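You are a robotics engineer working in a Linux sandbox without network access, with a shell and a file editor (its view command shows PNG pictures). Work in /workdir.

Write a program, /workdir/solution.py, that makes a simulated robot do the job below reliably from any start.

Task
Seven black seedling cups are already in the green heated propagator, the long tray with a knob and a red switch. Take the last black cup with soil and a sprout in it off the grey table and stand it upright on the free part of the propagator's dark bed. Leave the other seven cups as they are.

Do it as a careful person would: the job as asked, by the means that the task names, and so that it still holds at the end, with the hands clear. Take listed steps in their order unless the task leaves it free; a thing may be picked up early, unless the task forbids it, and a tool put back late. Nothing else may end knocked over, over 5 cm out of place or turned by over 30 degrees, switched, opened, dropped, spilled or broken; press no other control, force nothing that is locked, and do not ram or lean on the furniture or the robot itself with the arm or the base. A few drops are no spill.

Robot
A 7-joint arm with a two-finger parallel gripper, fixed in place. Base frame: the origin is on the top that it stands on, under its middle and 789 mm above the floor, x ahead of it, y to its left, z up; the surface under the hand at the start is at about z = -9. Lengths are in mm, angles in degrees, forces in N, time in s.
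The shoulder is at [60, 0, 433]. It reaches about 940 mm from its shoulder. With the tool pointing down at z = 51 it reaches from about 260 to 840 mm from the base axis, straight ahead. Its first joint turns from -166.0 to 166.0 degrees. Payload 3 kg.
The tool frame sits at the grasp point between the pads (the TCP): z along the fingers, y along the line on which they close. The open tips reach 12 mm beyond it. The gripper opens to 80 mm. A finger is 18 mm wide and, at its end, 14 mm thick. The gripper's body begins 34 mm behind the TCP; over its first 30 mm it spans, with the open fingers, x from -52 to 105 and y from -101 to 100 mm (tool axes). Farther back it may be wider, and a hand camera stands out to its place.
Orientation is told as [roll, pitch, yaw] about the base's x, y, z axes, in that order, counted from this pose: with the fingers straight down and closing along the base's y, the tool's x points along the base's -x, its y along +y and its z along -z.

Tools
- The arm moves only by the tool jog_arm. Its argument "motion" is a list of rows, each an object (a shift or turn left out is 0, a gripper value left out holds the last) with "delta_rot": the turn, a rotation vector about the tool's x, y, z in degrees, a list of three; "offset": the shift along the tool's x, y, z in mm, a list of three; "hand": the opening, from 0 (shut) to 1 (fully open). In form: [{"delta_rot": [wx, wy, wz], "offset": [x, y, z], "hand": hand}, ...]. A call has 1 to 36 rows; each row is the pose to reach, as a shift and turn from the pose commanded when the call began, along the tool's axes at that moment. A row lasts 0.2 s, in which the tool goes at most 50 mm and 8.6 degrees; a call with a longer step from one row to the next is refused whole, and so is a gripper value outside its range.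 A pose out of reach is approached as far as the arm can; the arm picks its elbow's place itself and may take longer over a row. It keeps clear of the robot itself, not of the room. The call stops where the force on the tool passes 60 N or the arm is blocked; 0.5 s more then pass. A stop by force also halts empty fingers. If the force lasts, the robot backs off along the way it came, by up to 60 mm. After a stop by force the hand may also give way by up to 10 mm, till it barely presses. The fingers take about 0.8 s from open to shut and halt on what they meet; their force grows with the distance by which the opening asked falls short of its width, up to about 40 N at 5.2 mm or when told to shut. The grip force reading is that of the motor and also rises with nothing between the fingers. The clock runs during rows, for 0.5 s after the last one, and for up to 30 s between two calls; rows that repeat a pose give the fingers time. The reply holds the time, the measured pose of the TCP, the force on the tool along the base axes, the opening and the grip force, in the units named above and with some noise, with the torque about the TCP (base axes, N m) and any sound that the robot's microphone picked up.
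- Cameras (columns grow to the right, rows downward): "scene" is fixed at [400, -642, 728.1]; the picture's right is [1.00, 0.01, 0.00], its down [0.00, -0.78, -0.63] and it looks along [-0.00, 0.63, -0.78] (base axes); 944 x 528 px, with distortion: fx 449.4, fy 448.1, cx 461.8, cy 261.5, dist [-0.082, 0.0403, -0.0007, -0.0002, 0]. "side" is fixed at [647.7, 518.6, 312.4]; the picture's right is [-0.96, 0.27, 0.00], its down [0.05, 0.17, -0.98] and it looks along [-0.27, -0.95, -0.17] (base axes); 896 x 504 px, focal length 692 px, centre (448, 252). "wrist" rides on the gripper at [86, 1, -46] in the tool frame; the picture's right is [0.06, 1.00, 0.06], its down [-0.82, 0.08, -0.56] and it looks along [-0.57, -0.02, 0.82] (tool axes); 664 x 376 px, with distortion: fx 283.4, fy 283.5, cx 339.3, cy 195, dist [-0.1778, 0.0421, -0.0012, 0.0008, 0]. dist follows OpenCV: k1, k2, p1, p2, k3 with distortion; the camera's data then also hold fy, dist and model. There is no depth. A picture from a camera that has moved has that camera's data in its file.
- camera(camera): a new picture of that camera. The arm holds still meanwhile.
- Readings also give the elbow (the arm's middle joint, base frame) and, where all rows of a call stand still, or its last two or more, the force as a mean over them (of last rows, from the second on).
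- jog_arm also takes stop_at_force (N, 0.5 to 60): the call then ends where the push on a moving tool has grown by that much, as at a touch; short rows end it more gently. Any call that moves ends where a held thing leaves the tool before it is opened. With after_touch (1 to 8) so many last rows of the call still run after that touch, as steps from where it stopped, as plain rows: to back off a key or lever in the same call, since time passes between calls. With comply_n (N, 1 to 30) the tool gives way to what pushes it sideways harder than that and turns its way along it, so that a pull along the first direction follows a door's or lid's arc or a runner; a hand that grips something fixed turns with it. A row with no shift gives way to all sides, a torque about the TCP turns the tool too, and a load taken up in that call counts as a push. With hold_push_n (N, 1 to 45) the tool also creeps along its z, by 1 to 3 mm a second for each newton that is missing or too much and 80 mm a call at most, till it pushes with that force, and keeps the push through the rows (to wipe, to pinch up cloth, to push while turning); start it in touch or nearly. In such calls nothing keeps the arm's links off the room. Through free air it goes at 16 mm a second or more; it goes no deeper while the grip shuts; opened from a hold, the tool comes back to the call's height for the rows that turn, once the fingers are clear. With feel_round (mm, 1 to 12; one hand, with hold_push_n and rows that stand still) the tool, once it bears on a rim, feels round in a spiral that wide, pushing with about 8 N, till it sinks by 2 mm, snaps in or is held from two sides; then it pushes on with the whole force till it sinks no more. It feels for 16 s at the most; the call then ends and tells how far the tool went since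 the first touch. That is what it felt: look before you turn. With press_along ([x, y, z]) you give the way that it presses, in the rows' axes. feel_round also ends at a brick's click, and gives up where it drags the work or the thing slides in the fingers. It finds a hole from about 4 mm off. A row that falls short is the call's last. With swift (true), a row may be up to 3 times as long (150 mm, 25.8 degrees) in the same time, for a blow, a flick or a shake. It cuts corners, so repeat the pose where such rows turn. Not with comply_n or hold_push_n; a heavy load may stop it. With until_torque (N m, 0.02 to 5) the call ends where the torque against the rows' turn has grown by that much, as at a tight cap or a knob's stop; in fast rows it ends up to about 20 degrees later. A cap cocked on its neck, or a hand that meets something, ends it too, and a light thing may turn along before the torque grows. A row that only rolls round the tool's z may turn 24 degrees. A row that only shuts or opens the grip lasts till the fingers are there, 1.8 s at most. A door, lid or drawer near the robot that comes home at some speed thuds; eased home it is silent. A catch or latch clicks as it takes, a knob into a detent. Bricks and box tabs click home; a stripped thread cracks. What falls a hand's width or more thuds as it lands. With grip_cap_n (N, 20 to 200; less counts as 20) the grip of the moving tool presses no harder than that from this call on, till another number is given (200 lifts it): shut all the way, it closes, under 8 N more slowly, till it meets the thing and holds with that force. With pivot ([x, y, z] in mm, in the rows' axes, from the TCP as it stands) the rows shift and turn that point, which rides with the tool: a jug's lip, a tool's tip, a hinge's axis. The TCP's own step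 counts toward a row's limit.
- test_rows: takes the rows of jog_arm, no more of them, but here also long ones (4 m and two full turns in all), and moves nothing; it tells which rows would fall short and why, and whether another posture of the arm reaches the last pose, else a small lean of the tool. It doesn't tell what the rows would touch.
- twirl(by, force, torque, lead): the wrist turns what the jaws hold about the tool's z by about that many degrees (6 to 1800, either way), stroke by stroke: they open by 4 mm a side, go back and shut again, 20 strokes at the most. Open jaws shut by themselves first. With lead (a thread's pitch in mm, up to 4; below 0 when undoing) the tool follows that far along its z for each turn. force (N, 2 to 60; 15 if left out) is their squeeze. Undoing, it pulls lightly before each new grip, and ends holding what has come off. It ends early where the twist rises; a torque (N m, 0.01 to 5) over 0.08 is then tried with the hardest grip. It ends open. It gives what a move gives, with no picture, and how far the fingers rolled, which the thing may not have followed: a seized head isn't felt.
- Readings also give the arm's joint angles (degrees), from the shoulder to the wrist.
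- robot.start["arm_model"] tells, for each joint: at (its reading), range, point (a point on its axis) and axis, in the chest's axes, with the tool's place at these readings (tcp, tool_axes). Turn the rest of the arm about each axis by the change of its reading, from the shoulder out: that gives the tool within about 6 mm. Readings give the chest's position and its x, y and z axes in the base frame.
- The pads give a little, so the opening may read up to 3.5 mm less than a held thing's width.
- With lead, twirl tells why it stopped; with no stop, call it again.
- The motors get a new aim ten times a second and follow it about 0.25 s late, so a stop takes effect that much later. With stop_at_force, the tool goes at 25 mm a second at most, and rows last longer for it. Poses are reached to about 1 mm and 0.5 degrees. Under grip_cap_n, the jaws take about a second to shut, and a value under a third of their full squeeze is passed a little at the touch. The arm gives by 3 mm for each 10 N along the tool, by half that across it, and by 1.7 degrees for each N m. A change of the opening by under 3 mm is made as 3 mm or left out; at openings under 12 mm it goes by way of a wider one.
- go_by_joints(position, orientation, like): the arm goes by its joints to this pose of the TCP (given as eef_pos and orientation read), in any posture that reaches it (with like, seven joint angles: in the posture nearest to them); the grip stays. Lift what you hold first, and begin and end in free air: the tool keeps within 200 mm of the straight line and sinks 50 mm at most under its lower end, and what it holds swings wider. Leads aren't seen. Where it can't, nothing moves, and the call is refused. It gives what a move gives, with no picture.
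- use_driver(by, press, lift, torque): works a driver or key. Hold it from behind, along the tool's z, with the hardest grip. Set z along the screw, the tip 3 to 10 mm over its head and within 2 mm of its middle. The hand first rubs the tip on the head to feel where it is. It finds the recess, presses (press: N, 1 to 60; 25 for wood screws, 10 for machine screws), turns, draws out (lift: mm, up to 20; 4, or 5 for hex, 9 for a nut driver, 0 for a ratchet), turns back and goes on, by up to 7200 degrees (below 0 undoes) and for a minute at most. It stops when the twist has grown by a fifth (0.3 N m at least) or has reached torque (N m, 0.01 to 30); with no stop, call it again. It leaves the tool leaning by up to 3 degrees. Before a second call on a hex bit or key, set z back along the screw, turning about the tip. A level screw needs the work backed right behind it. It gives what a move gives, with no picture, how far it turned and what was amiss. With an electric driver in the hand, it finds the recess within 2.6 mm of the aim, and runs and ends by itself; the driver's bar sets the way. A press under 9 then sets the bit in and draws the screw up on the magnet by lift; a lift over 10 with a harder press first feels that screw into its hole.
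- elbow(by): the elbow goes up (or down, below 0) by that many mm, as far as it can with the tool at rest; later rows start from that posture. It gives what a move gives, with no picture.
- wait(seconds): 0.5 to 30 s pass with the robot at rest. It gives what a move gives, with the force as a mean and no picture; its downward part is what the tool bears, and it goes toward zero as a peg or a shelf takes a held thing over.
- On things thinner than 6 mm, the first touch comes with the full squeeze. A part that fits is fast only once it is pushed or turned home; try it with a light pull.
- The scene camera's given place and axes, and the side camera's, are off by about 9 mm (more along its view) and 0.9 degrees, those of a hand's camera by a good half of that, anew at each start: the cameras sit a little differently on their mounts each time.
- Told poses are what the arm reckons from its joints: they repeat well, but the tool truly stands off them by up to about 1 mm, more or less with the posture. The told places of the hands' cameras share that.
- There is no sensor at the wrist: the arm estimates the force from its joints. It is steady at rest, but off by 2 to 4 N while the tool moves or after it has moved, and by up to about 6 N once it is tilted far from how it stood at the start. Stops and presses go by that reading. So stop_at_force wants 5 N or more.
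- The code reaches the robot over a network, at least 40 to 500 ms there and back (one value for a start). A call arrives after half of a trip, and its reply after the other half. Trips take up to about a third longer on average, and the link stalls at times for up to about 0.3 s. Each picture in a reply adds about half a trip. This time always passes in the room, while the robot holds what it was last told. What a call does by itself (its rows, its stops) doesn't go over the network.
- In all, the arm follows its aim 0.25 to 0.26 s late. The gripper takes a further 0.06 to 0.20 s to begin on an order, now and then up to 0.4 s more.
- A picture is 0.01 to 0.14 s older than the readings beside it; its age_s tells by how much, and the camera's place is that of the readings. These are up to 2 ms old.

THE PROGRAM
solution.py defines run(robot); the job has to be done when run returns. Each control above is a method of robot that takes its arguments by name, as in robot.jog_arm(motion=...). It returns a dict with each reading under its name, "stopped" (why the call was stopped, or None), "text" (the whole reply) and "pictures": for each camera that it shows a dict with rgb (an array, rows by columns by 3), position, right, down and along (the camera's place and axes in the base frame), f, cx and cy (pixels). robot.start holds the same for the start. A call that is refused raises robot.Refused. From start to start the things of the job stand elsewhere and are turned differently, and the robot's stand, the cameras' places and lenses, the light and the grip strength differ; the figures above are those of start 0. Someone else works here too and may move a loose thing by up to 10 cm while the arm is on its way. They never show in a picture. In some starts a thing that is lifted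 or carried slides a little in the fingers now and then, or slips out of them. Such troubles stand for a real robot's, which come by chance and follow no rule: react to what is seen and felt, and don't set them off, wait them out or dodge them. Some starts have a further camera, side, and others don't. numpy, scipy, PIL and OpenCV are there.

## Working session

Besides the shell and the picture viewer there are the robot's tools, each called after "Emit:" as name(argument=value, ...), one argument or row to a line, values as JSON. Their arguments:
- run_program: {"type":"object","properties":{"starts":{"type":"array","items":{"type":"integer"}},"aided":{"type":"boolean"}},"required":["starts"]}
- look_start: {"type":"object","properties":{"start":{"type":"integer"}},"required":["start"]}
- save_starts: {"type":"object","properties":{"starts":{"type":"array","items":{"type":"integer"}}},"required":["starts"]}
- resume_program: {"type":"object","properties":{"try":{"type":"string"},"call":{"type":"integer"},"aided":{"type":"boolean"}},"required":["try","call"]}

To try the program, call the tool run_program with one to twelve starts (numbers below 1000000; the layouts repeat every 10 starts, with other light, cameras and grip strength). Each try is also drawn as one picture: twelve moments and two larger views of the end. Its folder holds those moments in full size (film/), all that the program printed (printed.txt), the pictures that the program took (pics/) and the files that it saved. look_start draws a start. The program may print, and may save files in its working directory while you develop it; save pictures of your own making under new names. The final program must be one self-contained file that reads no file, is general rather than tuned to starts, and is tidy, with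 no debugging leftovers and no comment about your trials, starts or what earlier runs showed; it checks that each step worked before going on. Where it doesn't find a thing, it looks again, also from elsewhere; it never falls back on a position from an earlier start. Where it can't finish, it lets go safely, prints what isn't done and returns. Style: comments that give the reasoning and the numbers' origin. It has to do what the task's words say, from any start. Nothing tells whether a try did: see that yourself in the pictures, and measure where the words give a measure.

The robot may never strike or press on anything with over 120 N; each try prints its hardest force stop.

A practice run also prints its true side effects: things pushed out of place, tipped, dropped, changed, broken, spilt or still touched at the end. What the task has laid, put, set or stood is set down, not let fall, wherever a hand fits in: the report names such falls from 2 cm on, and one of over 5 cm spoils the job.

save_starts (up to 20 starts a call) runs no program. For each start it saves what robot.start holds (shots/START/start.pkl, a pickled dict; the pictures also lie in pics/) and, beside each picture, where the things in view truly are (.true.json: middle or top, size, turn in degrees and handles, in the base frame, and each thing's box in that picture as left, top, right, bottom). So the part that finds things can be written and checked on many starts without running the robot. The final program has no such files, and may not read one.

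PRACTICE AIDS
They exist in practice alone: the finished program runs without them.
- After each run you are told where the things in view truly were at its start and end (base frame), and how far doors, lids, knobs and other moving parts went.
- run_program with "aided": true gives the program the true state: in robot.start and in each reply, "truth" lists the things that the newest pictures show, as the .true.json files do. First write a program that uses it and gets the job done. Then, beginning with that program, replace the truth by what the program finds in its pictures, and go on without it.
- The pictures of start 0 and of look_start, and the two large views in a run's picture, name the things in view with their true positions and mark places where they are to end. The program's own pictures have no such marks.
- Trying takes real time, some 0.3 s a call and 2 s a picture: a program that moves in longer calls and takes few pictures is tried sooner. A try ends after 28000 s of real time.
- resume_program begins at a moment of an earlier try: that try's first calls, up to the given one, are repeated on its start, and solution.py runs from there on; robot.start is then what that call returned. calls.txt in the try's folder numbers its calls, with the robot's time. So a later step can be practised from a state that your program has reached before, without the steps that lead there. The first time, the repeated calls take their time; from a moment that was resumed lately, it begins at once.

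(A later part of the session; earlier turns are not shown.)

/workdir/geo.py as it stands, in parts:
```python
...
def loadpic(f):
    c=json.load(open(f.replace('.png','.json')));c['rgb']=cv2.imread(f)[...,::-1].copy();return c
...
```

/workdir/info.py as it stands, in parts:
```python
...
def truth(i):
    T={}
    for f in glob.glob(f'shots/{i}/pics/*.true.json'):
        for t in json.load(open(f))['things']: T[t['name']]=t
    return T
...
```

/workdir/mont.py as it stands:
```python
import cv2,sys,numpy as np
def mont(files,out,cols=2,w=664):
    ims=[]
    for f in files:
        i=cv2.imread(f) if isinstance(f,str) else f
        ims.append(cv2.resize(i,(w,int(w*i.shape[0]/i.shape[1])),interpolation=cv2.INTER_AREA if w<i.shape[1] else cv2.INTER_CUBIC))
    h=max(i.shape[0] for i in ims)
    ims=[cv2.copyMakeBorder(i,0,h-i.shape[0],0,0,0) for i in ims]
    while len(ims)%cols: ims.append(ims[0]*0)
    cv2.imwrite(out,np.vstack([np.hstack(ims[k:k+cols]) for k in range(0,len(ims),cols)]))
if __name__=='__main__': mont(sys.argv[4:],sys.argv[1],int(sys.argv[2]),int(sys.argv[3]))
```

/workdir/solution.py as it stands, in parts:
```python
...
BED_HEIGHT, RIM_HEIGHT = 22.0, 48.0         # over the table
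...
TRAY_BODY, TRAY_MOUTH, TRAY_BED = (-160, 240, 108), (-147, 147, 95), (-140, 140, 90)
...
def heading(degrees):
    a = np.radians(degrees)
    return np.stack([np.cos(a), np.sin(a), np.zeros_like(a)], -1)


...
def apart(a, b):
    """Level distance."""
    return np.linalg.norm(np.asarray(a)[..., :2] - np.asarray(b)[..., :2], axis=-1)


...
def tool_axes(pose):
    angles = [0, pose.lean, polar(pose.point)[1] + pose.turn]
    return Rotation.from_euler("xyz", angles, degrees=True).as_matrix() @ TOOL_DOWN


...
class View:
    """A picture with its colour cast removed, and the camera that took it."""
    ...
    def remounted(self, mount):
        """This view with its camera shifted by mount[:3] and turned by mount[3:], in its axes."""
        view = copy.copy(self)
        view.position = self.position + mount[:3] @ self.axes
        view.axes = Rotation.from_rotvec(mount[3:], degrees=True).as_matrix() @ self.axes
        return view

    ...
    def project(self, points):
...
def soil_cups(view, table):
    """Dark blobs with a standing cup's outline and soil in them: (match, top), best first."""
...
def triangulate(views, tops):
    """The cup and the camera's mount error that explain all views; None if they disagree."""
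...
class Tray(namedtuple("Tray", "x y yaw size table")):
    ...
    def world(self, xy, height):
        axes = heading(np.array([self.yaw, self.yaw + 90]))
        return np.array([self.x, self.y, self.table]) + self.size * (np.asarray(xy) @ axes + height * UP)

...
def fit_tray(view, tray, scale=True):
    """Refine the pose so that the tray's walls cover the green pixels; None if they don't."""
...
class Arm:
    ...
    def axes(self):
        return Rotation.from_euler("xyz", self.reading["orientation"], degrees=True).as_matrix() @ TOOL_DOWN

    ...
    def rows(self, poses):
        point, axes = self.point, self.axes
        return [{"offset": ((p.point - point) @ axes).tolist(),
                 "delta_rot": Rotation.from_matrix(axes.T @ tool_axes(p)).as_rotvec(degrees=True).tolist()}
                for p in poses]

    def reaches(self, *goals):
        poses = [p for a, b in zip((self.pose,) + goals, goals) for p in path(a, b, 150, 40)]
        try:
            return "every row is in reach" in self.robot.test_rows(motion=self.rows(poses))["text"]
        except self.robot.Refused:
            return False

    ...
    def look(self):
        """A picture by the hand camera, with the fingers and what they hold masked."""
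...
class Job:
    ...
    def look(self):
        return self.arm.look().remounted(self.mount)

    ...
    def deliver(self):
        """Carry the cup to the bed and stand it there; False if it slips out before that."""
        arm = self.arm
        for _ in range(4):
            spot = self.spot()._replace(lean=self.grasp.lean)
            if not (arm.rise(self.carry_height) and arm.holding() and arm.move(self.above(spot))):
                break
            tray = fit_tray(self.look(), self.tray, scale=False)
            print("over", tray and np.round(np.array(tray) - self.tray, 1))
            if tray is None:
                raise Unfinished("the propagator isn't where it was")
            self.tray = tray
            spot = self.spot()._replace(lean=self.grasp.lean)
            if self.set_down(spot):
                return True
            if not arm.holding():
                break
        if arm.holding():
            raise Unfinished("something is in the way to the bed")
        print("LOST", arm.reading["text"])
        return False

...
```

```bash
cd /workdir && cat runs/008_start101/calls.txt | tail -22 | cut -c1-200; ls runs/008_start105/pics | grep wrist.png; python3 mont.py /tmp/m.png 3 520 $(ls runs/008_start105/pics/*wrist.png | tail -8)
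```

```text
13 24.2 s camera
14 25.1 s test_rows
15 25.4 s test_rows
16 25.7 s test_rows
17 26.0 s test_rows
18 26.2 s test_rows
19 26.5 s test_rows
20 26.7 s test_rows
21 27.0 s test_rows
22 27.3 s test_rows
23 27.5 s test_rows
24 27.8 s test_rows
25 28.1 s test_rows
26 28.4 s test_rows
27 28.6 s test_rows
28 28.9 s test_rows
29 29.2 s test_rows
30 29.4 s test_rows
31 29.7 s test_rows
32 30.0 s test_rows
33 30.2 s test_rows
34 31.6 s jog_arm
000_wrist.png
003_wrist.png
007_wrist.png
010_wrist.png
012_wrist.png
015_wrist.png
020_wrist.png
030_wrist.png
043_wrist.png
```

View /tmp/m.png

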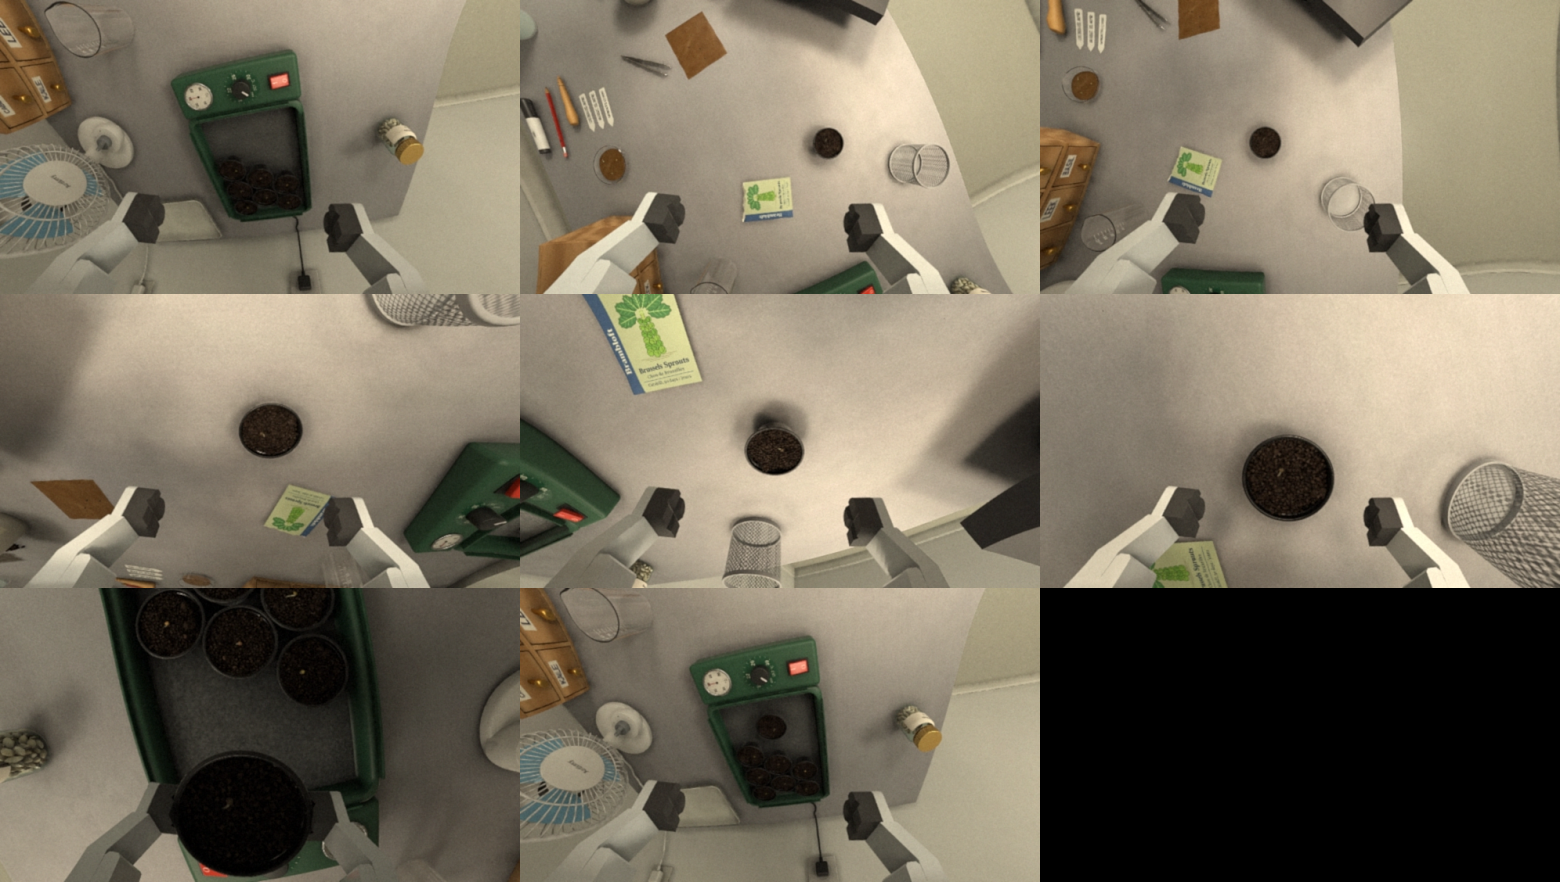

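```bash
cd /workdir && ls runs/008_start101; cp solution.py v1.py && python3 - <<'E'
s=open('solution.py').read()
s=s.replace('''            return "every row is in reach" in self.robot.test_rows(motion=self.rows(poses))["text"]
        except self.robot.Refused:
''','''            text = self.robot.test_rows(motion=self.rows(poses))["text"]
            if goals[0].turn in (0, 60): print(len(poses), goals[0].turn, np.round(self.reading["joint angles"]), text[:600])
            return "every row is in reach" in text
        except self.robot.Refused as e:
            if goals[0].turn in (0, 60): print(len(poses), e)
''')
open('solution.py','w').write(s)
E
```

```text
calls.txt
film
film.png
pics
printed.txt
solution.py
```

Emit:
run_program(
  starts=[101,107],
)

```text
start 101: the program ran to its end; ended at 32 s after 34 calls; force stops 0; side effects: none; picture: runs/009_start101/film.png
truly, at the start (base frame, mm): dark sprout seedling cup middle [308.0, 202.0, 11.0], turned -124.0 degrees; propagator bed top [99.0, -625.0, 19.0], turned 86.0 degrees; jar lid middle [264.0, -234.0, 91.0], turned -109.0 degrees; bean seed jar middle [264.0, -234.0, 46.0], turned -109.0 degrees; lab beaker middle [297.0, 9.0, 44.0], turned 107.0 degrees; propagator switch middle [188.0, -431.0, 50.0], turned to -12.0 degrees (shut -12.0, open 12.0); thermostat dial middle [125.0, -426.0, 54.0], turned to 0.0 degrees (shut 0.0, open 270.0); seed packet middle [101.0, -164.0, 1.0], its own corners [[129.0, -222.0, -1.0], [163.0, -145.0, -1.0], [74.0, -109.0, 2.0], [34.0, -181.0, 2.0]], 100% lying open
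truly, at the end (base frame, mm): dark sprout seedling cup middle [308.0, 202.0, 11.0], turned -124.0 degrees; propagator bed top [99.0, -625.0, 19.0], turned 86.0 degrees; lab beaker middle [297.0, 9.0, 44.0], turned 107.0 degrees; portion cup middle [232.0, 347.0, 11.0], turned 62.0 degrees; damp paper towel middle [119.0, 209.0, -3.0], its own corners [[172.0, 151.0, -3.0], [167.0, 279.0, -2.0], [66.0, 271.0, -2.0], [71.0, 140.0, -3.0]], 100% lying open; portion cup middle [256.0, 442.0, 11.0], turned 159.0 degrees; portion cup middle [174.0, 410.0, 11.0], turned -161.0 degrees; soil tub middle [63.0, 401.0, 34.0], turned 74.0 degrees; portion cup middle [224.0, 523.0, 11.0], turned -178.0 degrees; tweezers middle [-7.0, 225.0, 1.0], turned -130.0 degrees; tweezer arm middle [-21.0, 226.0, 1.0], turned to -0.0 degrees (shut 0.0, open 8.0); jar lid middle [264.0, -234.0, 91.0], turned -109.0 degrees; bean seed jar middle [264.0, -234.0, 46.0], turned -109.0 degrees
truly, parts that move: propagator switch turns from -12 (shut) to 12 (open) degrees: -12 at the start, -12 to -12 on the way, -12 at the end; thermostat dial turns from 0 (shut) to 270 (open) degrees: 0 at the start, 0 to 0 on the way, 0 at the end; desk fan vanes turns from 0 (shut) to 180 (open) degrees: 0 at the start, 0 to 0 on the way, 0 at the end; desk fan speed dial turns from 0 (shut) to 120 (open) degrees: 0 at the start, 0 to 0 on the way, 0 at the end; tweezer arm turns from 0 (shut) to 8 (open) degrees: -0 at the start, -0 to -0 on the way, -0 at the end
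10 60 [ -5.  13.  29. 159. -51.  15. -39.] would fall short: row 8, 9, 10 (row 8: joint 1, 7 at its end (1 is at the shoulder); short by 42.0 mm and 100.0 degrees; another posture of the arm reaches the last pose)
11 0 [ -5.  13.  29. 159. -51.  15. -39.] would fall short: row 9, 10, 11 (row 9: joint 1, 7 at its end (1 is at the shoulder); short by 37.0 mm and 90.0 degrees; another posture of the arm reaches the last pose)
Not done: the cup isn't known to stand on the propagator's bed, as the arm can't reach both the cup and the bed.

start 107: the program ran to its end; ended at 25 s after 33 calls; force stops 0; side effects: none; picture: runs/009_start107/film.png
truly, at the start (base frame, mm): dark sprout seedling cup middle [236.0, 357.0, 10.0], turned -60.0 degrees; propagator bed top [512.0, -345.0, 18.0], turned 133.0 degrees; jar lid middle [438.0, 31.0, 90.0], turned 121.0 degrees; pea seed jar middle [438.0, 31.0, 45.0], turned 121.0 degrees; pen pot middle [298.0, 208.0, 43.0], turned 126.0 degrees
truly, at the end (base frame, mm): dark sprout seedling cup middle [236.0, 357.0, 10.0], turned -60.0 degrees; propagator bed top [512.0, -345.0, 18.0], turned 133.0 degrees; pen pot middle [298.0, 208.0, 43.0], turned 126.0 degrees; jar lid middle [438.0, 31.0, 90.0], turned 121.0 degrees; pea seed jar middle [438.0, 31.0, 45.0], turned 121.0 degrees; damp paper towel middle [-79.0, 243.0, -4.0], its own corners [[0.0, 242.0, -4.0], [-96.0, 326.0, -3.0], [-160.0, 248.0, -3.0], [-62.0, 162.0, -4.0]], 100% lying open; portion cup middle [-98.0, 431.0, 10.0], turned 177.0 degrees; seed packet middle [180.0, -26.0, -1.0], its own corners [[241.0, -46.0, -3.0], [208.0, 32.0, -2.0], [121.0, -8.0, 1.0], [145.0, -87.0, 1.0]], 100% lying open
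truly, parts that move: thermostat dial turns from 0 (shut) to 270 (open) degrees: 0 at the start, 0 to 0 on the way, 0 at the end; propagator switch turns from -12 (shut) to 12 (open) degrees: -12 at the start, -12 to -12 on the way, -12 at the end; desk fan vanes turns from 0 (shut) to 180 (open) degrees: 0 at the start, 0 to 0 on the way, 0 at the end
10 0 [ 37.  14.  19. 152. -32.  19. -51.] would fall short: row 9, 10 (row 9: joint 7 at its end (1 is at the shoulder); short by 36.0 mm and 91.0 degrees; another posture of the arm reaches the last pose)
9 60 [ 37.  14.  19. 152. -32.  19. -51.] would fall short: row 8, 9 (row 8: joint 7 at its end (1 is at the shoulder); short by 37.0 mm and 90.0 degrees; another posture of the arm reaches the last pose)
Not done: the cup isn't known to stand on the propagator's bed, as the arm can't reach both the cup and the bed.
```

```bash
cd /workdir && diff v1.py solution.py; ls runs | tail -14
```

```text
503,504c503,507
<             return "every row is in reach" in self.robot.test_rows(motion=self.rows(poses))["text"]
<         except self.robot.Refused:
---
>             text = self.robot.test_rows(motion=self.rows(poses))["text"]
>             if goals[0].turn in (0, 60): print(len(poses), goals[0].turn, np.round(self.reading["joint angles"]), text[:600])
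>             return "every row is in reach" in text
>         except self.robot.Refused as e:
>             if goals[0].turn in (0, 60): print(len(poses), e)
006_start8
006_start9
007_start0
007_start3
008_start101
008_start102
008_start104
008_start105
008_start106
008_start107
008_start108
008_start109
009_start101
009_start107
```

```bash
cd /workdir && f=""; for r in 007_start0 008_start104 007_start3 008_start102 008_start106 008_start109; do f="$f $(ls runs/$r/pics/*wrist.png | tail -2 | head -1)"; done; f="$f $(ls runs/008_start104/pics/*wrist.png | tail -1) $(ls runs/008_start104/pics/*wrist.png | head -2 | tail -1) $(ls runs/008_start102/pics/*wrist.png | head -2 | tail -1)"; python3 mont.py /tmp/m.png 3 520 $f
```

```text
(no output)
```

View /tmp/m.png

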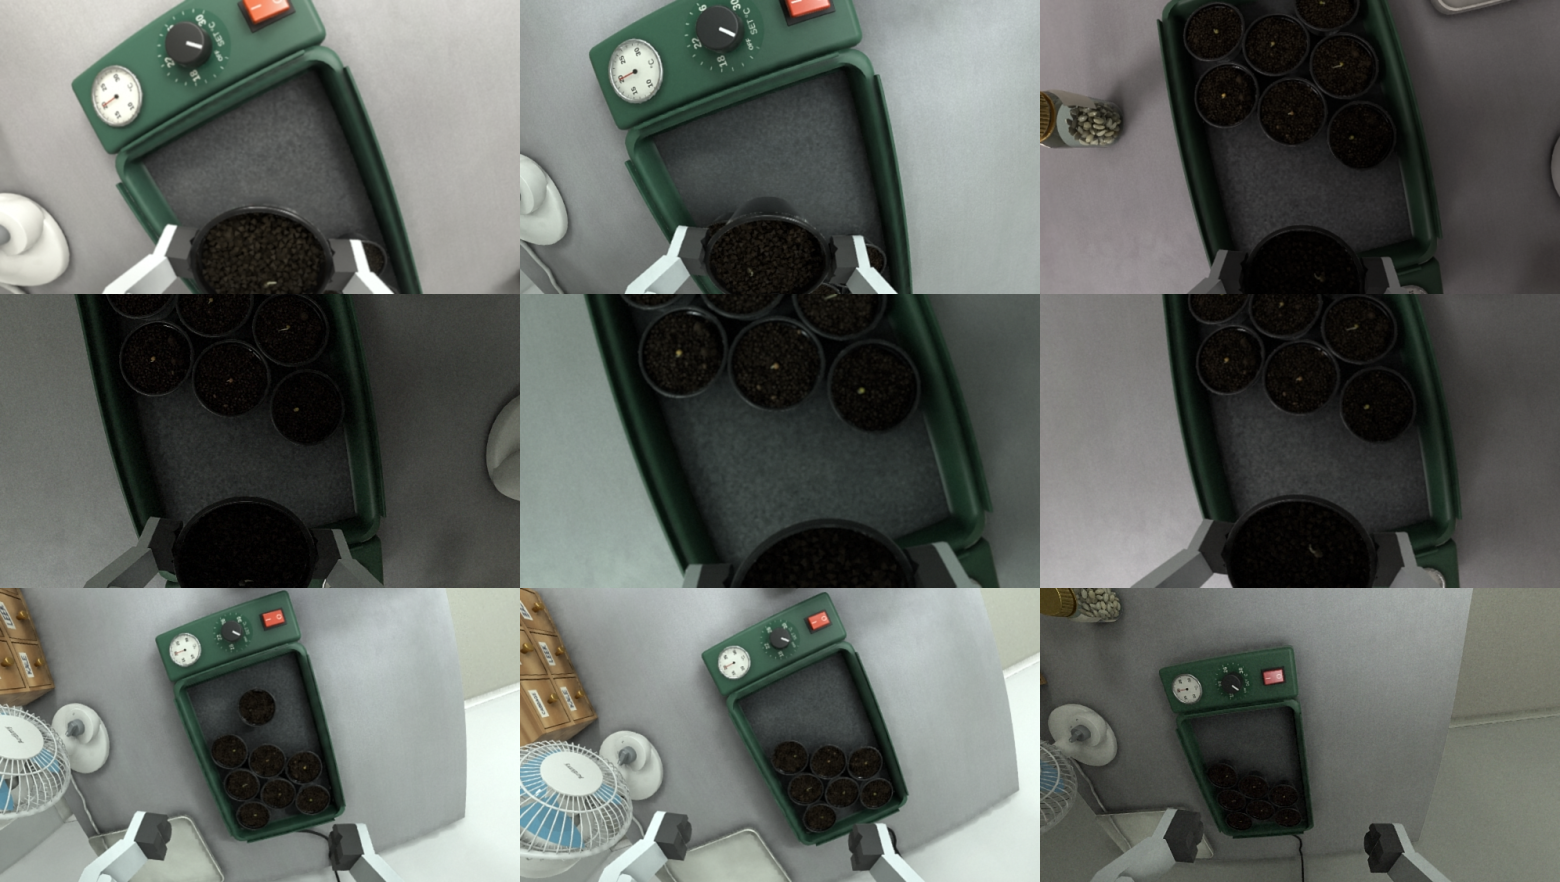

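Emit:
save_starts(
  starts=[101,102,104,105,106,107,108,109],
)

```text
shots/101: start.pkl, pics/000_scene.true.json, pics/000_wrist.true.json, pics/000_side.true.json
shots/102: start.pkl, pics/000_scene.true.json, pics/000_wrist.true.json, pics/000_side.true.json
shots/104: start.pkl, pics/000_scene.true.json, pics/000_wrist.true.json, pics/000_side.true.json
shots/105: start.pkl, pics/000_scene.true.json, pics/000_wrist.true.json, pics/000_side.true.json
shots/106: start.pkl, pics/000_scene.true.json, pics/000_wrist.true.json, pics/000_side.true.json
shots/107: start.pkl, pics/000_scene.true.json, pics/000_wrist.true.json, pics/000_side.true.json
shots/108: start.pkl, pics/000_scene.true.json, pics/000_wrist.true.json, pics/000_side.true.json
shots/109: start.pkl, pics/000_scene.true.json, pics/000_wrist.true.json, pics/000_side.true.json
```

```bash
cd /workdir && cat info.py geo.py | head -70; cat t4.py | head -50
```

```text
import pickle,json,sys,glob,numpy as np
def truth(i):
    T={}
    for f in glob.glob(f'shots/{i}/pics/*.true.json'):
        for t in json.load(open(f))['things']: T[t['name']]=t
    return T
def load(i): return pickle.load(open(f'shots/{i}/start.pkl','rb'))
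if __name__=='__main__':
  for i in map(int,sys.argv[1:]):
    s=load(i);T=truth(i)
    c=T.get('dark sprout seedling cup');b=T.get('propagator bed')
    print(i,'eef',s['eef_pos'],s['orientation'],'j',s['joint angles'][0],s['joint angles'][6],'chest',s['chest position'][2],len(s['pictures']))
    print('   cup',c and (c['centre'],c['size'],c['foot_top_z'],round(np.hypot(*c['centre'][:2]))),'bed',b and (b['top'],b['size'],b['yaw'],round(np.hypot(*b['top'][:2]))))
import numpy as np,cv2,json
from scipy.spatial.transform import Rotation as Rot
def proj(c,P):
    P=np.asarray(P,float);M=np.array([c['right'],c['down'],c['along']])
    q=(P-np.array(c['position']))@M.T
    x=q[...,0]/q[...,2];y=q[...,1]/q[...,2]
    k1,k2,p1,p2,k3=c.get('dist',[0]*5)
    r=x*x+y*y;g=1+k1*r+k2*r*r+k3*r**3
    xd=x*g+2*p1*x*y+p2*(r+2*x*x);yd=y*g+p1*(r+2*y*y)+2*p2*x*y
    uv=np.stack([c['f']*xd+c['cx'],c.get('fy',c['f'])*yd+c['cy']],-1)
    uv[q[...,2]<1]=-1e4
    return uv
def loadpic(f):
    c=json.load(open(f.replace('.png','.json')));c['rgb']=cv2.imread(f)[...,::-1].copy();return c
def ortho(c,x0,x1,y0,y1,z,s=1):
    X,Y=np.meshgrid(np.arange(x0,x1,s),np.arange(y1,y0,-s))
    uv=proj(c,np.stack([X,Y,X*0+z],-1)).astype(np.float32)
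    return cv2.remap(c['rgb'],uv[...,0],uv[...,1],cv2.INTER_LINEAR)
from solution import *;from info import *;import time
np.set_printoptions(precision=2,suppress=True,linewidth=200)
for i in range(60):
    s=load(i);T=truth(i);b=T['propagator bed'];t=Tray(*b['top'][:2],b['yaw'],1,b['top'][2]-22)
    V={k:View(p) for k,p in s['pictures'].items()}
    P=sorted([(a,apart(p,t.middle),k) for k,v in V.items() for a,p in green_patches(v,-5)],reverse=True)
    if not P or P[0][1]>130 or any(p[1]>250 for p in P): print(i,[(round(a),round(d),k) for a,d,k in P])
    C=sorted([(round(m,2),round(apart(p,T['dark sprout seedling cup']['centre'])),k) for k,v in V.items() if k!='wrist' for m,p in soil_cups(v,-5) if t.depth_in(TRAY_BODY,p)<-15],reverse=True)
    if not C or C[0][1]>45: print('cup',i,C)
for i in [0,1,2,3,4,15,16,17,8,9,10,11]:
    L=pickle.load(open(f'runs/006_start{i}/log.pkl','rb'));T=truth(i);c=T['dark sprout seedling cup'];true=np.r_[c['centre'][:2],c['foot_top_z'][1]]
    b=T['propagator bed'];t=Tray(*b['top'][:2],b['yaw']%360,1,b['top'][2]-22)
    V=[View(L[k]) for k in ['survey','v1','v2','v0']];F=[min(soil_cups(v,-5),key=lambda f:apart(f[1],true))[1] for v in V]
    cup,m=triangulate(V,F);table=cup.top[2]-29*cup.size
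    v=View(L['tray']).remounted(m);t0=time.time();f=fit_tray(v,match_tray(v,t.middle+[100,50,0],table));t0=time.time()-t0
    tops=cups_on_bed(v,f);sp=choose_spot(f,tops)
    print(i,round(cup.size,3),np.array(f)-t,round(t0,1),round(share_in_view(v,f),2),len(tops),t.local(sp.point),sp.turn,round(sp.lean),round(polar(sp.point)[0]),room_on_bed(f,tops,sp.point,polar(sp.point)[1]+sp.turn).round(1))
```

```bash
cd /workdir && cat > t5.py <<'E'
from solution import *;from info import *;from geo import loadpic;from mont import mont
import glob
np.set_printoptions(precision=2,suppress=True,linewidth=200)
ims=[]
for r in ['007_start0','008_start104','007_start3','008_start102','008_start105','008_start106']:
    i=int(r.split('start')[1]);T=truth(i);b=T['propagator bed'];t=Tray(*b['top'][:2],b['yaw']%360,1,b['top'][2]-22)
    fs=sorted(glob.glob(f'runs/{r}/pics/*wrist.png'))
    for f in (fs[1],fs[-2]):
        v=View(loadpic(f))
        im=np.dstack([np.clip(v.grey*0.5,0,255),v.green*255,np.clip(v.brown/0.06,0,1)*255]).astype(np.uint8).copy()
        for box,z,col in ((TRAY_BODY,RIM_HEIGHT,(255,255,255)),(TRAY_BED,BED_HEIGHT,(255,0,255)),(TRAY_MOUTH,RIM_HEIGHT,(255,0,0))):
            c=np.array([[box[0],-box[2]],[box[1],-box[2]],[box[1],box[2]],[box[0],box[2]],[box[0],-box[2]]])
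            pts=np.concatenate([np.linspace(a,b_,60) for a,b_ in zip(c,c[1:])])
            for p in v.project(t.world(pts,z)):
                if p[0]>-100: cv2.circle(im,tuple(np.round(p).astype(int).tolist()),1,col,-1)
        ims.append(im)
mont(ims,'/tmp/m.png',4,400)
E
python3 t5.py
```

```text
(no output)
```

View /tmp/m.png

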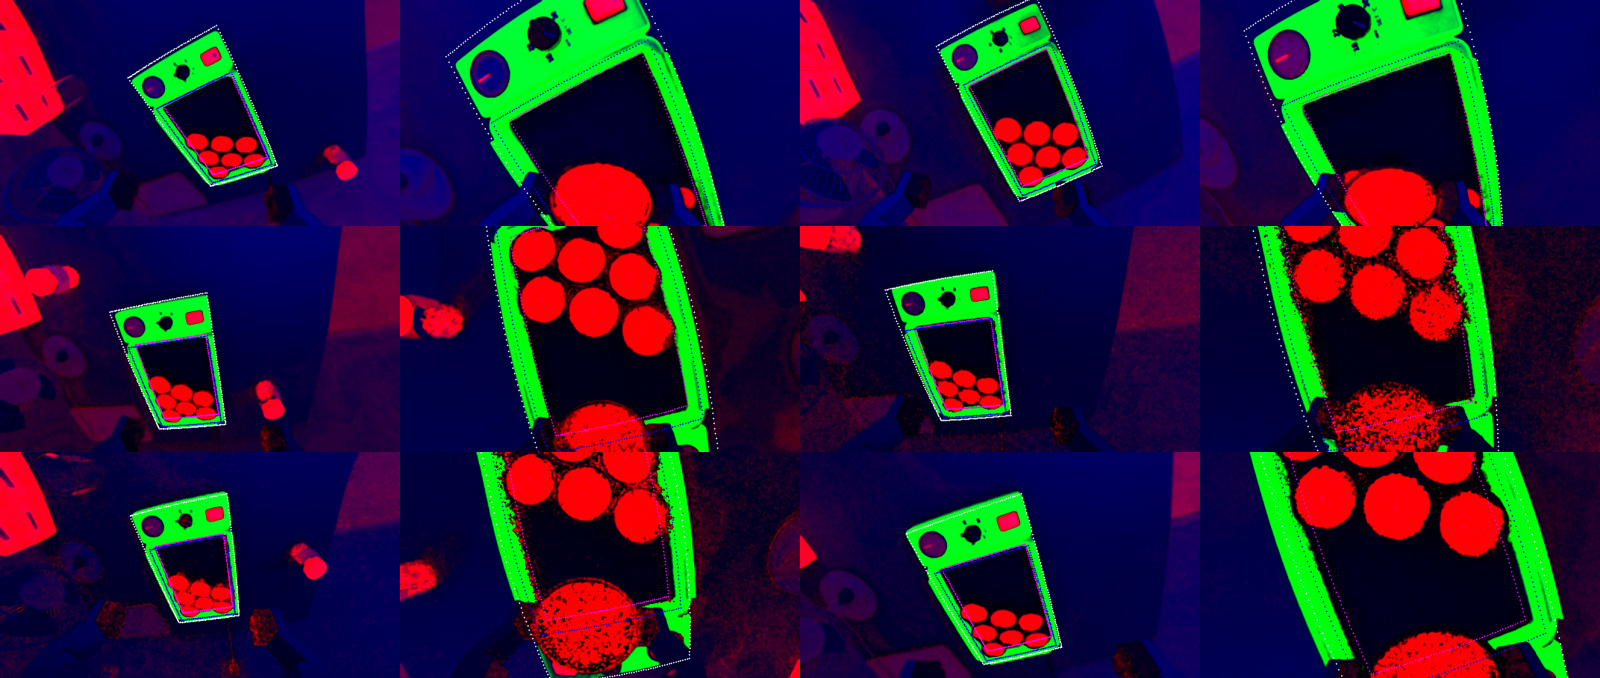

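```bash
cd /workdir && cp v1.py solution.py && python3 - <<'E'
s=open('solution.py').read()
s=s.replace('''        point, axes = self.point, self.axes
        return [{"offset": ((p.point - point) @ axes).tolist(),
                 "delta_rot": Rotation.from_matrix(axes.T @ tool_axes(p)).as_rotvec(degrees=True).tolist()}
                for p in poses]
''','''        point, axes = self.point, self.axes
        rows, last = [], np.zeros(3)
        for pose in poses:
            turn = Rotation.from_matrix(axes.T @ tool_axes(pose)).as_rotvec(degrees=True)
            if np.linalg.norm(turn - last) > 180:       # past half a circle, go on the same way round
                turn *= 1 - 360 / np.linalg.norm(turn)
            rows.append({"offset": ((pose.point - point) @ axes).tolist(), "delta_rot": turn.tolist()})
            last = turn
        return rows
''')
s=s.replace('''            print("over", tray and np.round(np.array(tray) - self.tray, 1))
''','''            print("over", tray and np.round(np.array(tray) - self.tray, 1), arm.reading["eef_pos"], arm.reading["orientation"])
            arm.reading = self.robot.wait(seconds=1)
            tray = fit_tray(self.look(), self.tray, scale=False)
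            print("over", tray and np.round(np.array(tray) - self.tray, 1), arm.reading["eef_pos"], arm.reading["orientation"], np.round(self.mount, 1))
''')
open('solution.py','w').write(s)
E
```

```text
(no output)
```

Emit:
run_program(
  starts=[101,106,107],
)

```text
start 101: the program ran to its end; ended at 78 s after 35 calls; force stops 0; side effects: none; picture: runs/011_start101/film.png
truly, at the start (base frame, mm): dark sprout seedling cup middle [308.0, 202.0, 11.0], turned -124.0 degrees; propagator bed top [99.0, -625.0, 19.0], turned 86.0 degrees; jar lid middle [264.0, -234.0, 91.0], turned -109.0 degrees; bean seed jar middle [264.0, -234.0, 46.0], turned -109.0 degrees; lab beaker middle [297.0, 9.0, 44.0], turned 107.0 degrees; propagator switch middle [188.0, -431.0, 50.0], turned to -12.0 degrees (shut -12.0, open 12.0); thermostat dial middle [125.0, -426.0, 54.0], turned to 0.0 degrees (shut 0.0, open 270.0); seed packet middle [101.0, -164.0, 1.0], its own corners [[129.0, -222.0, -1.0], [163.0, -145.0, -1.0], [74.0, -109.0, 2.0], [34.0, -181.0, 2.0]], 100% lying open
truly, at the end (base frame, mm): dark sprout seedling cup middle [121.0, -532.0, 33.0], turned -96.0 degrees; propagator bed top [99.0, -625.0, 19.0], turned 86.0 degrees; thermostat dial middle [125.0, -426.0, 54.0], turned to 0.0 degrees (shut 0.0, open 270.0); propagator switch middle [188.0, -431.0, 50.0], turned to -12.0 degrees (shut -12.0, open 12.0); heated propagator middle [102.0, -585.0, 24.0], turned 86.0 degrees; seedling cup middle [46.0, -596.0, 33.0], turned 86.0 degrees; desk fan vanes middle [-222.0, -455.0, 188.0], turned to 0.0 degrees (shut 0.0, open 180.0); jar lid middle [264.0, -234.0, 91.0], turned -109.0 degrees; seedling cup middle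 [99.0, -635.0, 33.0], turned 86.0 degrees; seedling cup middle [42.0, -661.0, 33.0], turned 86.0 degrees; seedling cup middle [152.0, -669.0, 33.0], turned 86.0 degrees; bean seed jar middle [264.0, -234.0, 46.0], turned -109.0 degrees; seedling cup middle [94.0, -700.0, 33.0], turned 86.0 degrees; desk fan speed dial middle [-213.0, -451.0, 44.0], turned to 0.0 degrees (shut 0.0, open 120.0); seedling cup middle [37.0, -726.0, 33.0], turned 86.0 degrees; seed packet middle [101.0, -164.0, 1.0], its own corners [[129.0, -222.0, -1.0], [163.0, -145.0, -1.0], [74.0, -109.0, 2.0], [34.0, -181.0, 2.0]], 100% lying open
truly, parts that move: propagator switch turns from -12 (shut) to 12 (open) degrees: -12 at the start, -12 to -12 on the way, -12 at the end; thermostat dial turns from 0 (shut) to 270 (open) degrees: 0 at the start, 0 to 0 on the way, 0 at the end; desk fan vanes turns from 0 (shut) to 180 (open) degrees: 0 at the start, 0 to 0 on the way, 0 at the end; desk fan speed dial turns from 0 (shut) to 120 (open) degrees: 0 at the start, 0 to 0 on the way, 0 at the end; tweezer arm turns from 0 (shut) to 8 (open) degrees: -0 at the start, -0 to -0 on the way, -0 at the end; propagator pointer turns from -125 (shut) to 125 (open) degrees: 0 at the start, 0 to 0 on the way, 0 at the end
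cup [307.1 201.3  26.3] 1.007 tray [  98.59 -630.21   86.15    1.01   -2.88] 195 1770
58.5 10.5 [ -18.   50.   32.  145. -160.   24.  -73.]
over [ 0.5  7.3 -0.7  0.   0. ] [119.0, -540.0, 140.6] [0.0, 19.7, -98.6]
over [ 0.3  7.3 -0.8  0.   0. ] [119.2, -539.8, 140.8] [-0.1, 19.7, -98.6] [-2.2 -1.3  0.1 -0.3 -0.4  1. ]
end 8 [[ 122. -532.   49.]]
The cup stands on the propagator's bed.

start 106: the program ran to its end; ended at 70 s after 35 calls; force stops 0; side effects: none; picture: runs/011_start106/film.png
truly, at the start (base frame, mm): dark sprout seedling cup middle [331.0, 150.0, 11.0], turned 26.0 degrees; propagator bed top [856.0, 477.0, 18.0], turned -135.0 degrees; tweezer arm middle [445.0, -220.0, 1.0], turned to -0.0 degrees (shut 0.0, open 8.0); tweezers middle [440.0, -232.0, 1.0], turned 121.0 degrees; damp paper towel middle [296.0, -140.0, -3.0], its own corners [[293.0, -62.0, -4.0], [213.0, -162.0, -3.0], [295.0, -222.0, -3.0], [377.0, -120.0, -4.0]], 100% lying open; sprouts plant label middle [498.0, -295.0, -3.0], turned -137.0 degrees; damp paper round middle [614.0, -227.0, 0.0], its own corners [[614.0, -190.0, 0.0], [577.0, -227.0, 0.0], [614.0, -265.0, 0.0], [652.0, -227.0, 0.0]], 100% lying open; petri dish middle [614.0, -227.0, 3.0], turned -135.0 degrees; kale plant label middle [513.0, -318.0, -3.0], turned -136.0 degrees; leek plant label middle [528.0, -341.0, -3.0], turned -135.0 degrees; dibber middle [517.0, -402.0, 4.0], turned -65.0 degrees; seed packet middle [553.0, 130.0, 0.0], its own corners [[570.0, 192.0, -2.0], [493.0, 156.0, -2.0], [537.0, 70.0, 2.0], [615.0, 99.0, 2.0]], 100% lying open; pen pot middle [714.0, -298.0, 42.0], turned -135.0 degrees; soil tub middle [214.0, -337.0, 34.0], turned 162.0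 degrees; lettuce drawer middle [811.0, -180.0, 90.0], slid to 0.0 (shut 0.0, open 83.0); pencil middle [587.0, -404.0, 0.0], turned -138.0 degrees
truly, at the end (base frame, mm): dark sprout seedling cup middle [780.0, 412.0, 33.0], turned -109.0 degrees; propagator bed top [856.0, 477.0, 18.0], turned -135.0 degrees; thermostat dial middle [707.0, 344.0, 53.0], turned to 0.0 degrees (shut 0.0, open 270.0); propagator switch middle [662.0, 388.0, 50.0], turned to -12.0 degrees (shut -12.0, open 12.0); heated propagator middle [828.0, 449.0, 23.0], turned -135.0 degrees; seedling cup middle [877.0, 421.0, 33.0], turned -135.0 degrees; seedling cup middle [863.0, 484.0, 33.0], turned -135.0 degrees; seedling cup middle [845.0, 544.0, 33.0], turned -135.0 degrees; desk fan vanes middle [988.0, 138.0, 187.0], turned to 0.0 degrees (shut 0.0, open 180.0); seed packet middle [553.0, 130.0, 0.0], its own corners [[570.0, 192.0, -2.0], [493.0, 156.0, -2.0], [537.0, 70.0, 2.0], [615.0, 99.0, 2.0]], 100% lying open; seedling cup middle [923.0, 467.0, 33.0], turned -135.0 degrees; seedling cup middle [909.0, 530.0, 33.0], turned -135.0 degrees; seedling cup middle [891.0, 590.0, 33.0], turned -135.0 degrees
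truly, parts that move: tweezer arm turns from 0 (shut) to 8 (open) degrees: -0 at the start, -0 to -0 on the way, -0 at the end; lettuce drawer slides from 0 (shut) to 83 (open) mm: 0 at the start, 0 to 0 on the way, 0 at the end; propagator switch turns from -12 (shut) to 12 (open) degrees: -12 at the start, -12 to -12 on the way, -12 at the end; thermostat dial turns from 0 (shut) to 270 (open) degrees: 0 at the start, 0 to 0 on the way, 0 at the end; desk fan vanes turns from 0 (shut) to 180 (open) degrees: 0 at the start, 0 to 0 on the way, 0 at the end; desk fan speed dial turns from 0 (shut) to 120 (open) degrees: 0 at the start, 0 to 0 on the way, 0 at the end
cup [330.5 149.9  25.3] 0.994 tray [856.07 480.89 225.17   1.    -3.56] -45 971
58.5 17.3 [  5.  40.  15. 147.  18.  19.  17.]
over [ -9.7 -12.9   3.7   0.    0. ] [786.3, 428.0, 139.0] [-0.5, 28.2, -149.5]
over [ -9.8 -12.9   3.7   0.    0. ] [786.3, 428.0, 138.8] [-0.4, 28.1, -149.5] [-0.2  2.2  7.5 -0.2 -0.6  0.5]
end 8 [[778. 413.  48.]]
The cup stands on the propagator's bed.

start 107: the program ran to its end; ended at 63 s after 32 calls; force stops 0; side effects: none; picture: runs/011_start107/film.png
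truly, at the start (base frame, mm): dark sprout seedling cup middle [236.0, 357.0, 10.0], turned -60.0 degrees; propagator bed top [512.0, -345.0, 18.0], turned 133.0 degrees; jar lid middle [438.0, 31.0, 90.0], turned 121.0 degrees; pea seed jar middle [438.0, 31.0, 45.0], turned 121.0 degrees; pen pot middle [298.0, 208.0, 43.0], turned 126.0 degrees
truly, at the end (base frame, mm): dark sprout seedling cup middle [459.0, -268.0, 32.0], turned -170.0 degrees; propagator bed top [512.0, -345.0, 18.0], turned 133.0 degrees; thermostat dial middle [386.0, -190.0, 53.0], turned to 0.0 degrees (shut 0.0, open 270.0); propagator switch middle [432.0, -147.0, 49.0], turned to -12.0 degrees (shut -12.0, open 12.0); seedling cup middle [455.0, -364.0, 32.0], turned 133.0 degrees; heated propagator middle [485.0, -316.0, 23.0], turned 133.0 degrees; seedling cup middle [519.0, -352.0, 32.0], turned 133.0 degrees; desk fan vanes middle [168.0, -461.0, 186.0], turned to 0.0 degrees (shut 0.0, open 180.0); seedling cup middle [499.0, -412.0, 32.0], turned 133.0 degrees; seedling cup middle [580.0, -337.0, 32.0], turned 133.0 degrees; seedling cup middle [563.0, -400.0, 32.0], turned 133.0 degrees; jar lid middle [438.0, 31.0, 90.0], turned 121.0 degrees; seedling cup middle [543.0, -460.0, 32.0], turned 133.0 degrees; seedling cup middle [624.0, -385.0, 32.0], turned 133.0 degrees; pea seed jar middle [438.0, 31.0, 45.0], turned 121.0 degrees; desk fan speed dial middle [171.0, -452.0, 43.0], turned to 0.0 degrees (shut 0.0, open 120.0)
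truly, parts that move: thermostat dial turns from 0 (shut) to 270 (open) degrees: 0 at the start, 0 to 0 on the way, 0 at the end; propagator switch turns from -12 (shut) to 12 (open) degrees: -12 at the start, -12 to -12 on the way, -12 at the end; desk fan vanes turns from 0 (shut) to 180 (open) degrees: 0 at the start, 0 to 0 on the way, 0 at the end; desk fan speed dial turns from 0 (shut) to 120 (open) degrees: 0 at the start, 0 to 0 on the way, 0 at the end; propagator pointer turns from -125 (shut) to 125 (open) degrees: 0 at the start, 0 to 0 on the way, 0 at the end
cup [236.7 357.2  24.6] 0.996 tray [ 513.54 -346.52  132.5     1.01   -4.27] 0 814
58.1 12.4 [ 52.  42.   9. 133. -17.  27.  12.]
over [-2.3  3.2  0.2  0.   0. ] [463.0, -270.1, 140.4] [-0.1, 20.2, -49.0]
over [-2.4  3.3  0.2  0.   0. ] [463.0, -269.7, 140.5] [-0.1, 20.0, -48.9] [-1.5  0.2  0.4 -0.2 -0.  -0. ]
end 8 [[ 459. -267.   47.]]
The cup stands on the propagator's bed.
```

```bash
cd /workdir && cat > t6.py <<'E'
from solution import *;from info import *;from geo import loadpic;from mont import mont
import glob,sys
np.set_printoptions(precision=2,suppress=True,linewidth=200)
def solve(r):
    i=int(r.split('start')[1]);T=truth(i);b=T['propagator bed'];t=Tray(*b['top'][:2],b['yaw']%360,1,b['top'][2]-22)
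    c=T['dark sprout seedling cup'];true=np.r_[c['centre'][:2],c['foot_top_z'][1]]
    fs=sorted(glob.glob(f'runs/{r}/pics/*wrist.png'))
    V=[View(loadpic(f)) for f in fs]
    F=[min(soil_cups(v,-5),key=lambda f:apart(f[1],true))[1] for v in V[2:6]]
    cup,m=triangulate(V[2:6],F)
    return T,t,true,fs,V,cup,m
if __name__=='__main__':
  ims=[]
  for r in ['011_start106','011_start101','008_start109','007_start3']:
    T,t,true,fs,V,cup,m=solve(r)
    print(r,cup.top-true,cup.size,m,T['propagator bed']['size'],T.get('heated propagator',{}).get('size'))
    v=V[-2].remounted(m);S=2
    im=cv2.resize((255*(cv2.imread(fs[-2])/255.)**0.55).astype(np.uint8),None,fx=S,fy=S)
    for box,z,col in ((TRAY_BODY,RIM_HEIGHT,(255,255,255)),(TRAY_BED,BED_HEIGHT,(255,0,255)),(TRAY_MOUTH,RIM_HEIGHT,(255,0,0))):
        c=np.array([[box[0],-box[2]],[box[1],-box[2]],[box[1],box[2]],[box[0],box[2]],[box[0],-box[2]]])
        pts=np.concatenate([np.linspace(a,b_,60) for a,b_ in zip(c,c[1:])])
        for p in v.project(t.world(pts,z)):
            if p[0]>-100: cv2.circle(im,tuple(np.round(p*S).astype(int).tolist()),2,col,-1)
    for xy in [(-105,56),(-105,-56),(-40,56),(-40,-56),(25,55),(-73,0),(-8,0)]:
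        for p in v.project(t.world(xy,51)+30.5*heading(np.arange(0,360,10))):
            if p[0]>-100: cv2.circle(im,tuple(np.round(p*S).astype(int).tolist()),2,(0,255,255),-1)
    ims.append(im)
  mont(ims,'/tmp/m.png',2,800)
E
python3 t6.py
```

```text
011_start106 [-0.54 -0.09  0.28] 0.9943226989071908 [-0.18  2.23  7.46 -0.17 -0.6   0.55] [270.0, 170.0] None
011_start101 [-0.91 -0.68  0.32] 1.0070246021840683 [-2.18 -1.27  0.08 -0.34 -0.4   1.04] [270.0, 170.0] None
008_start109 [-0.02  0.09 -1.  ] 0.9964902876882279 [ 2.82  1.89  3.65 -0.08 -0.03 -0.37] [270.0, 170.0] None
007_start3 [ 0.6  -0.88  1.74] 1.0006196010998611 [  1.81  -2.41 -11.57  -0.23   0.51   0.32] [270.0, 170.0] None
```

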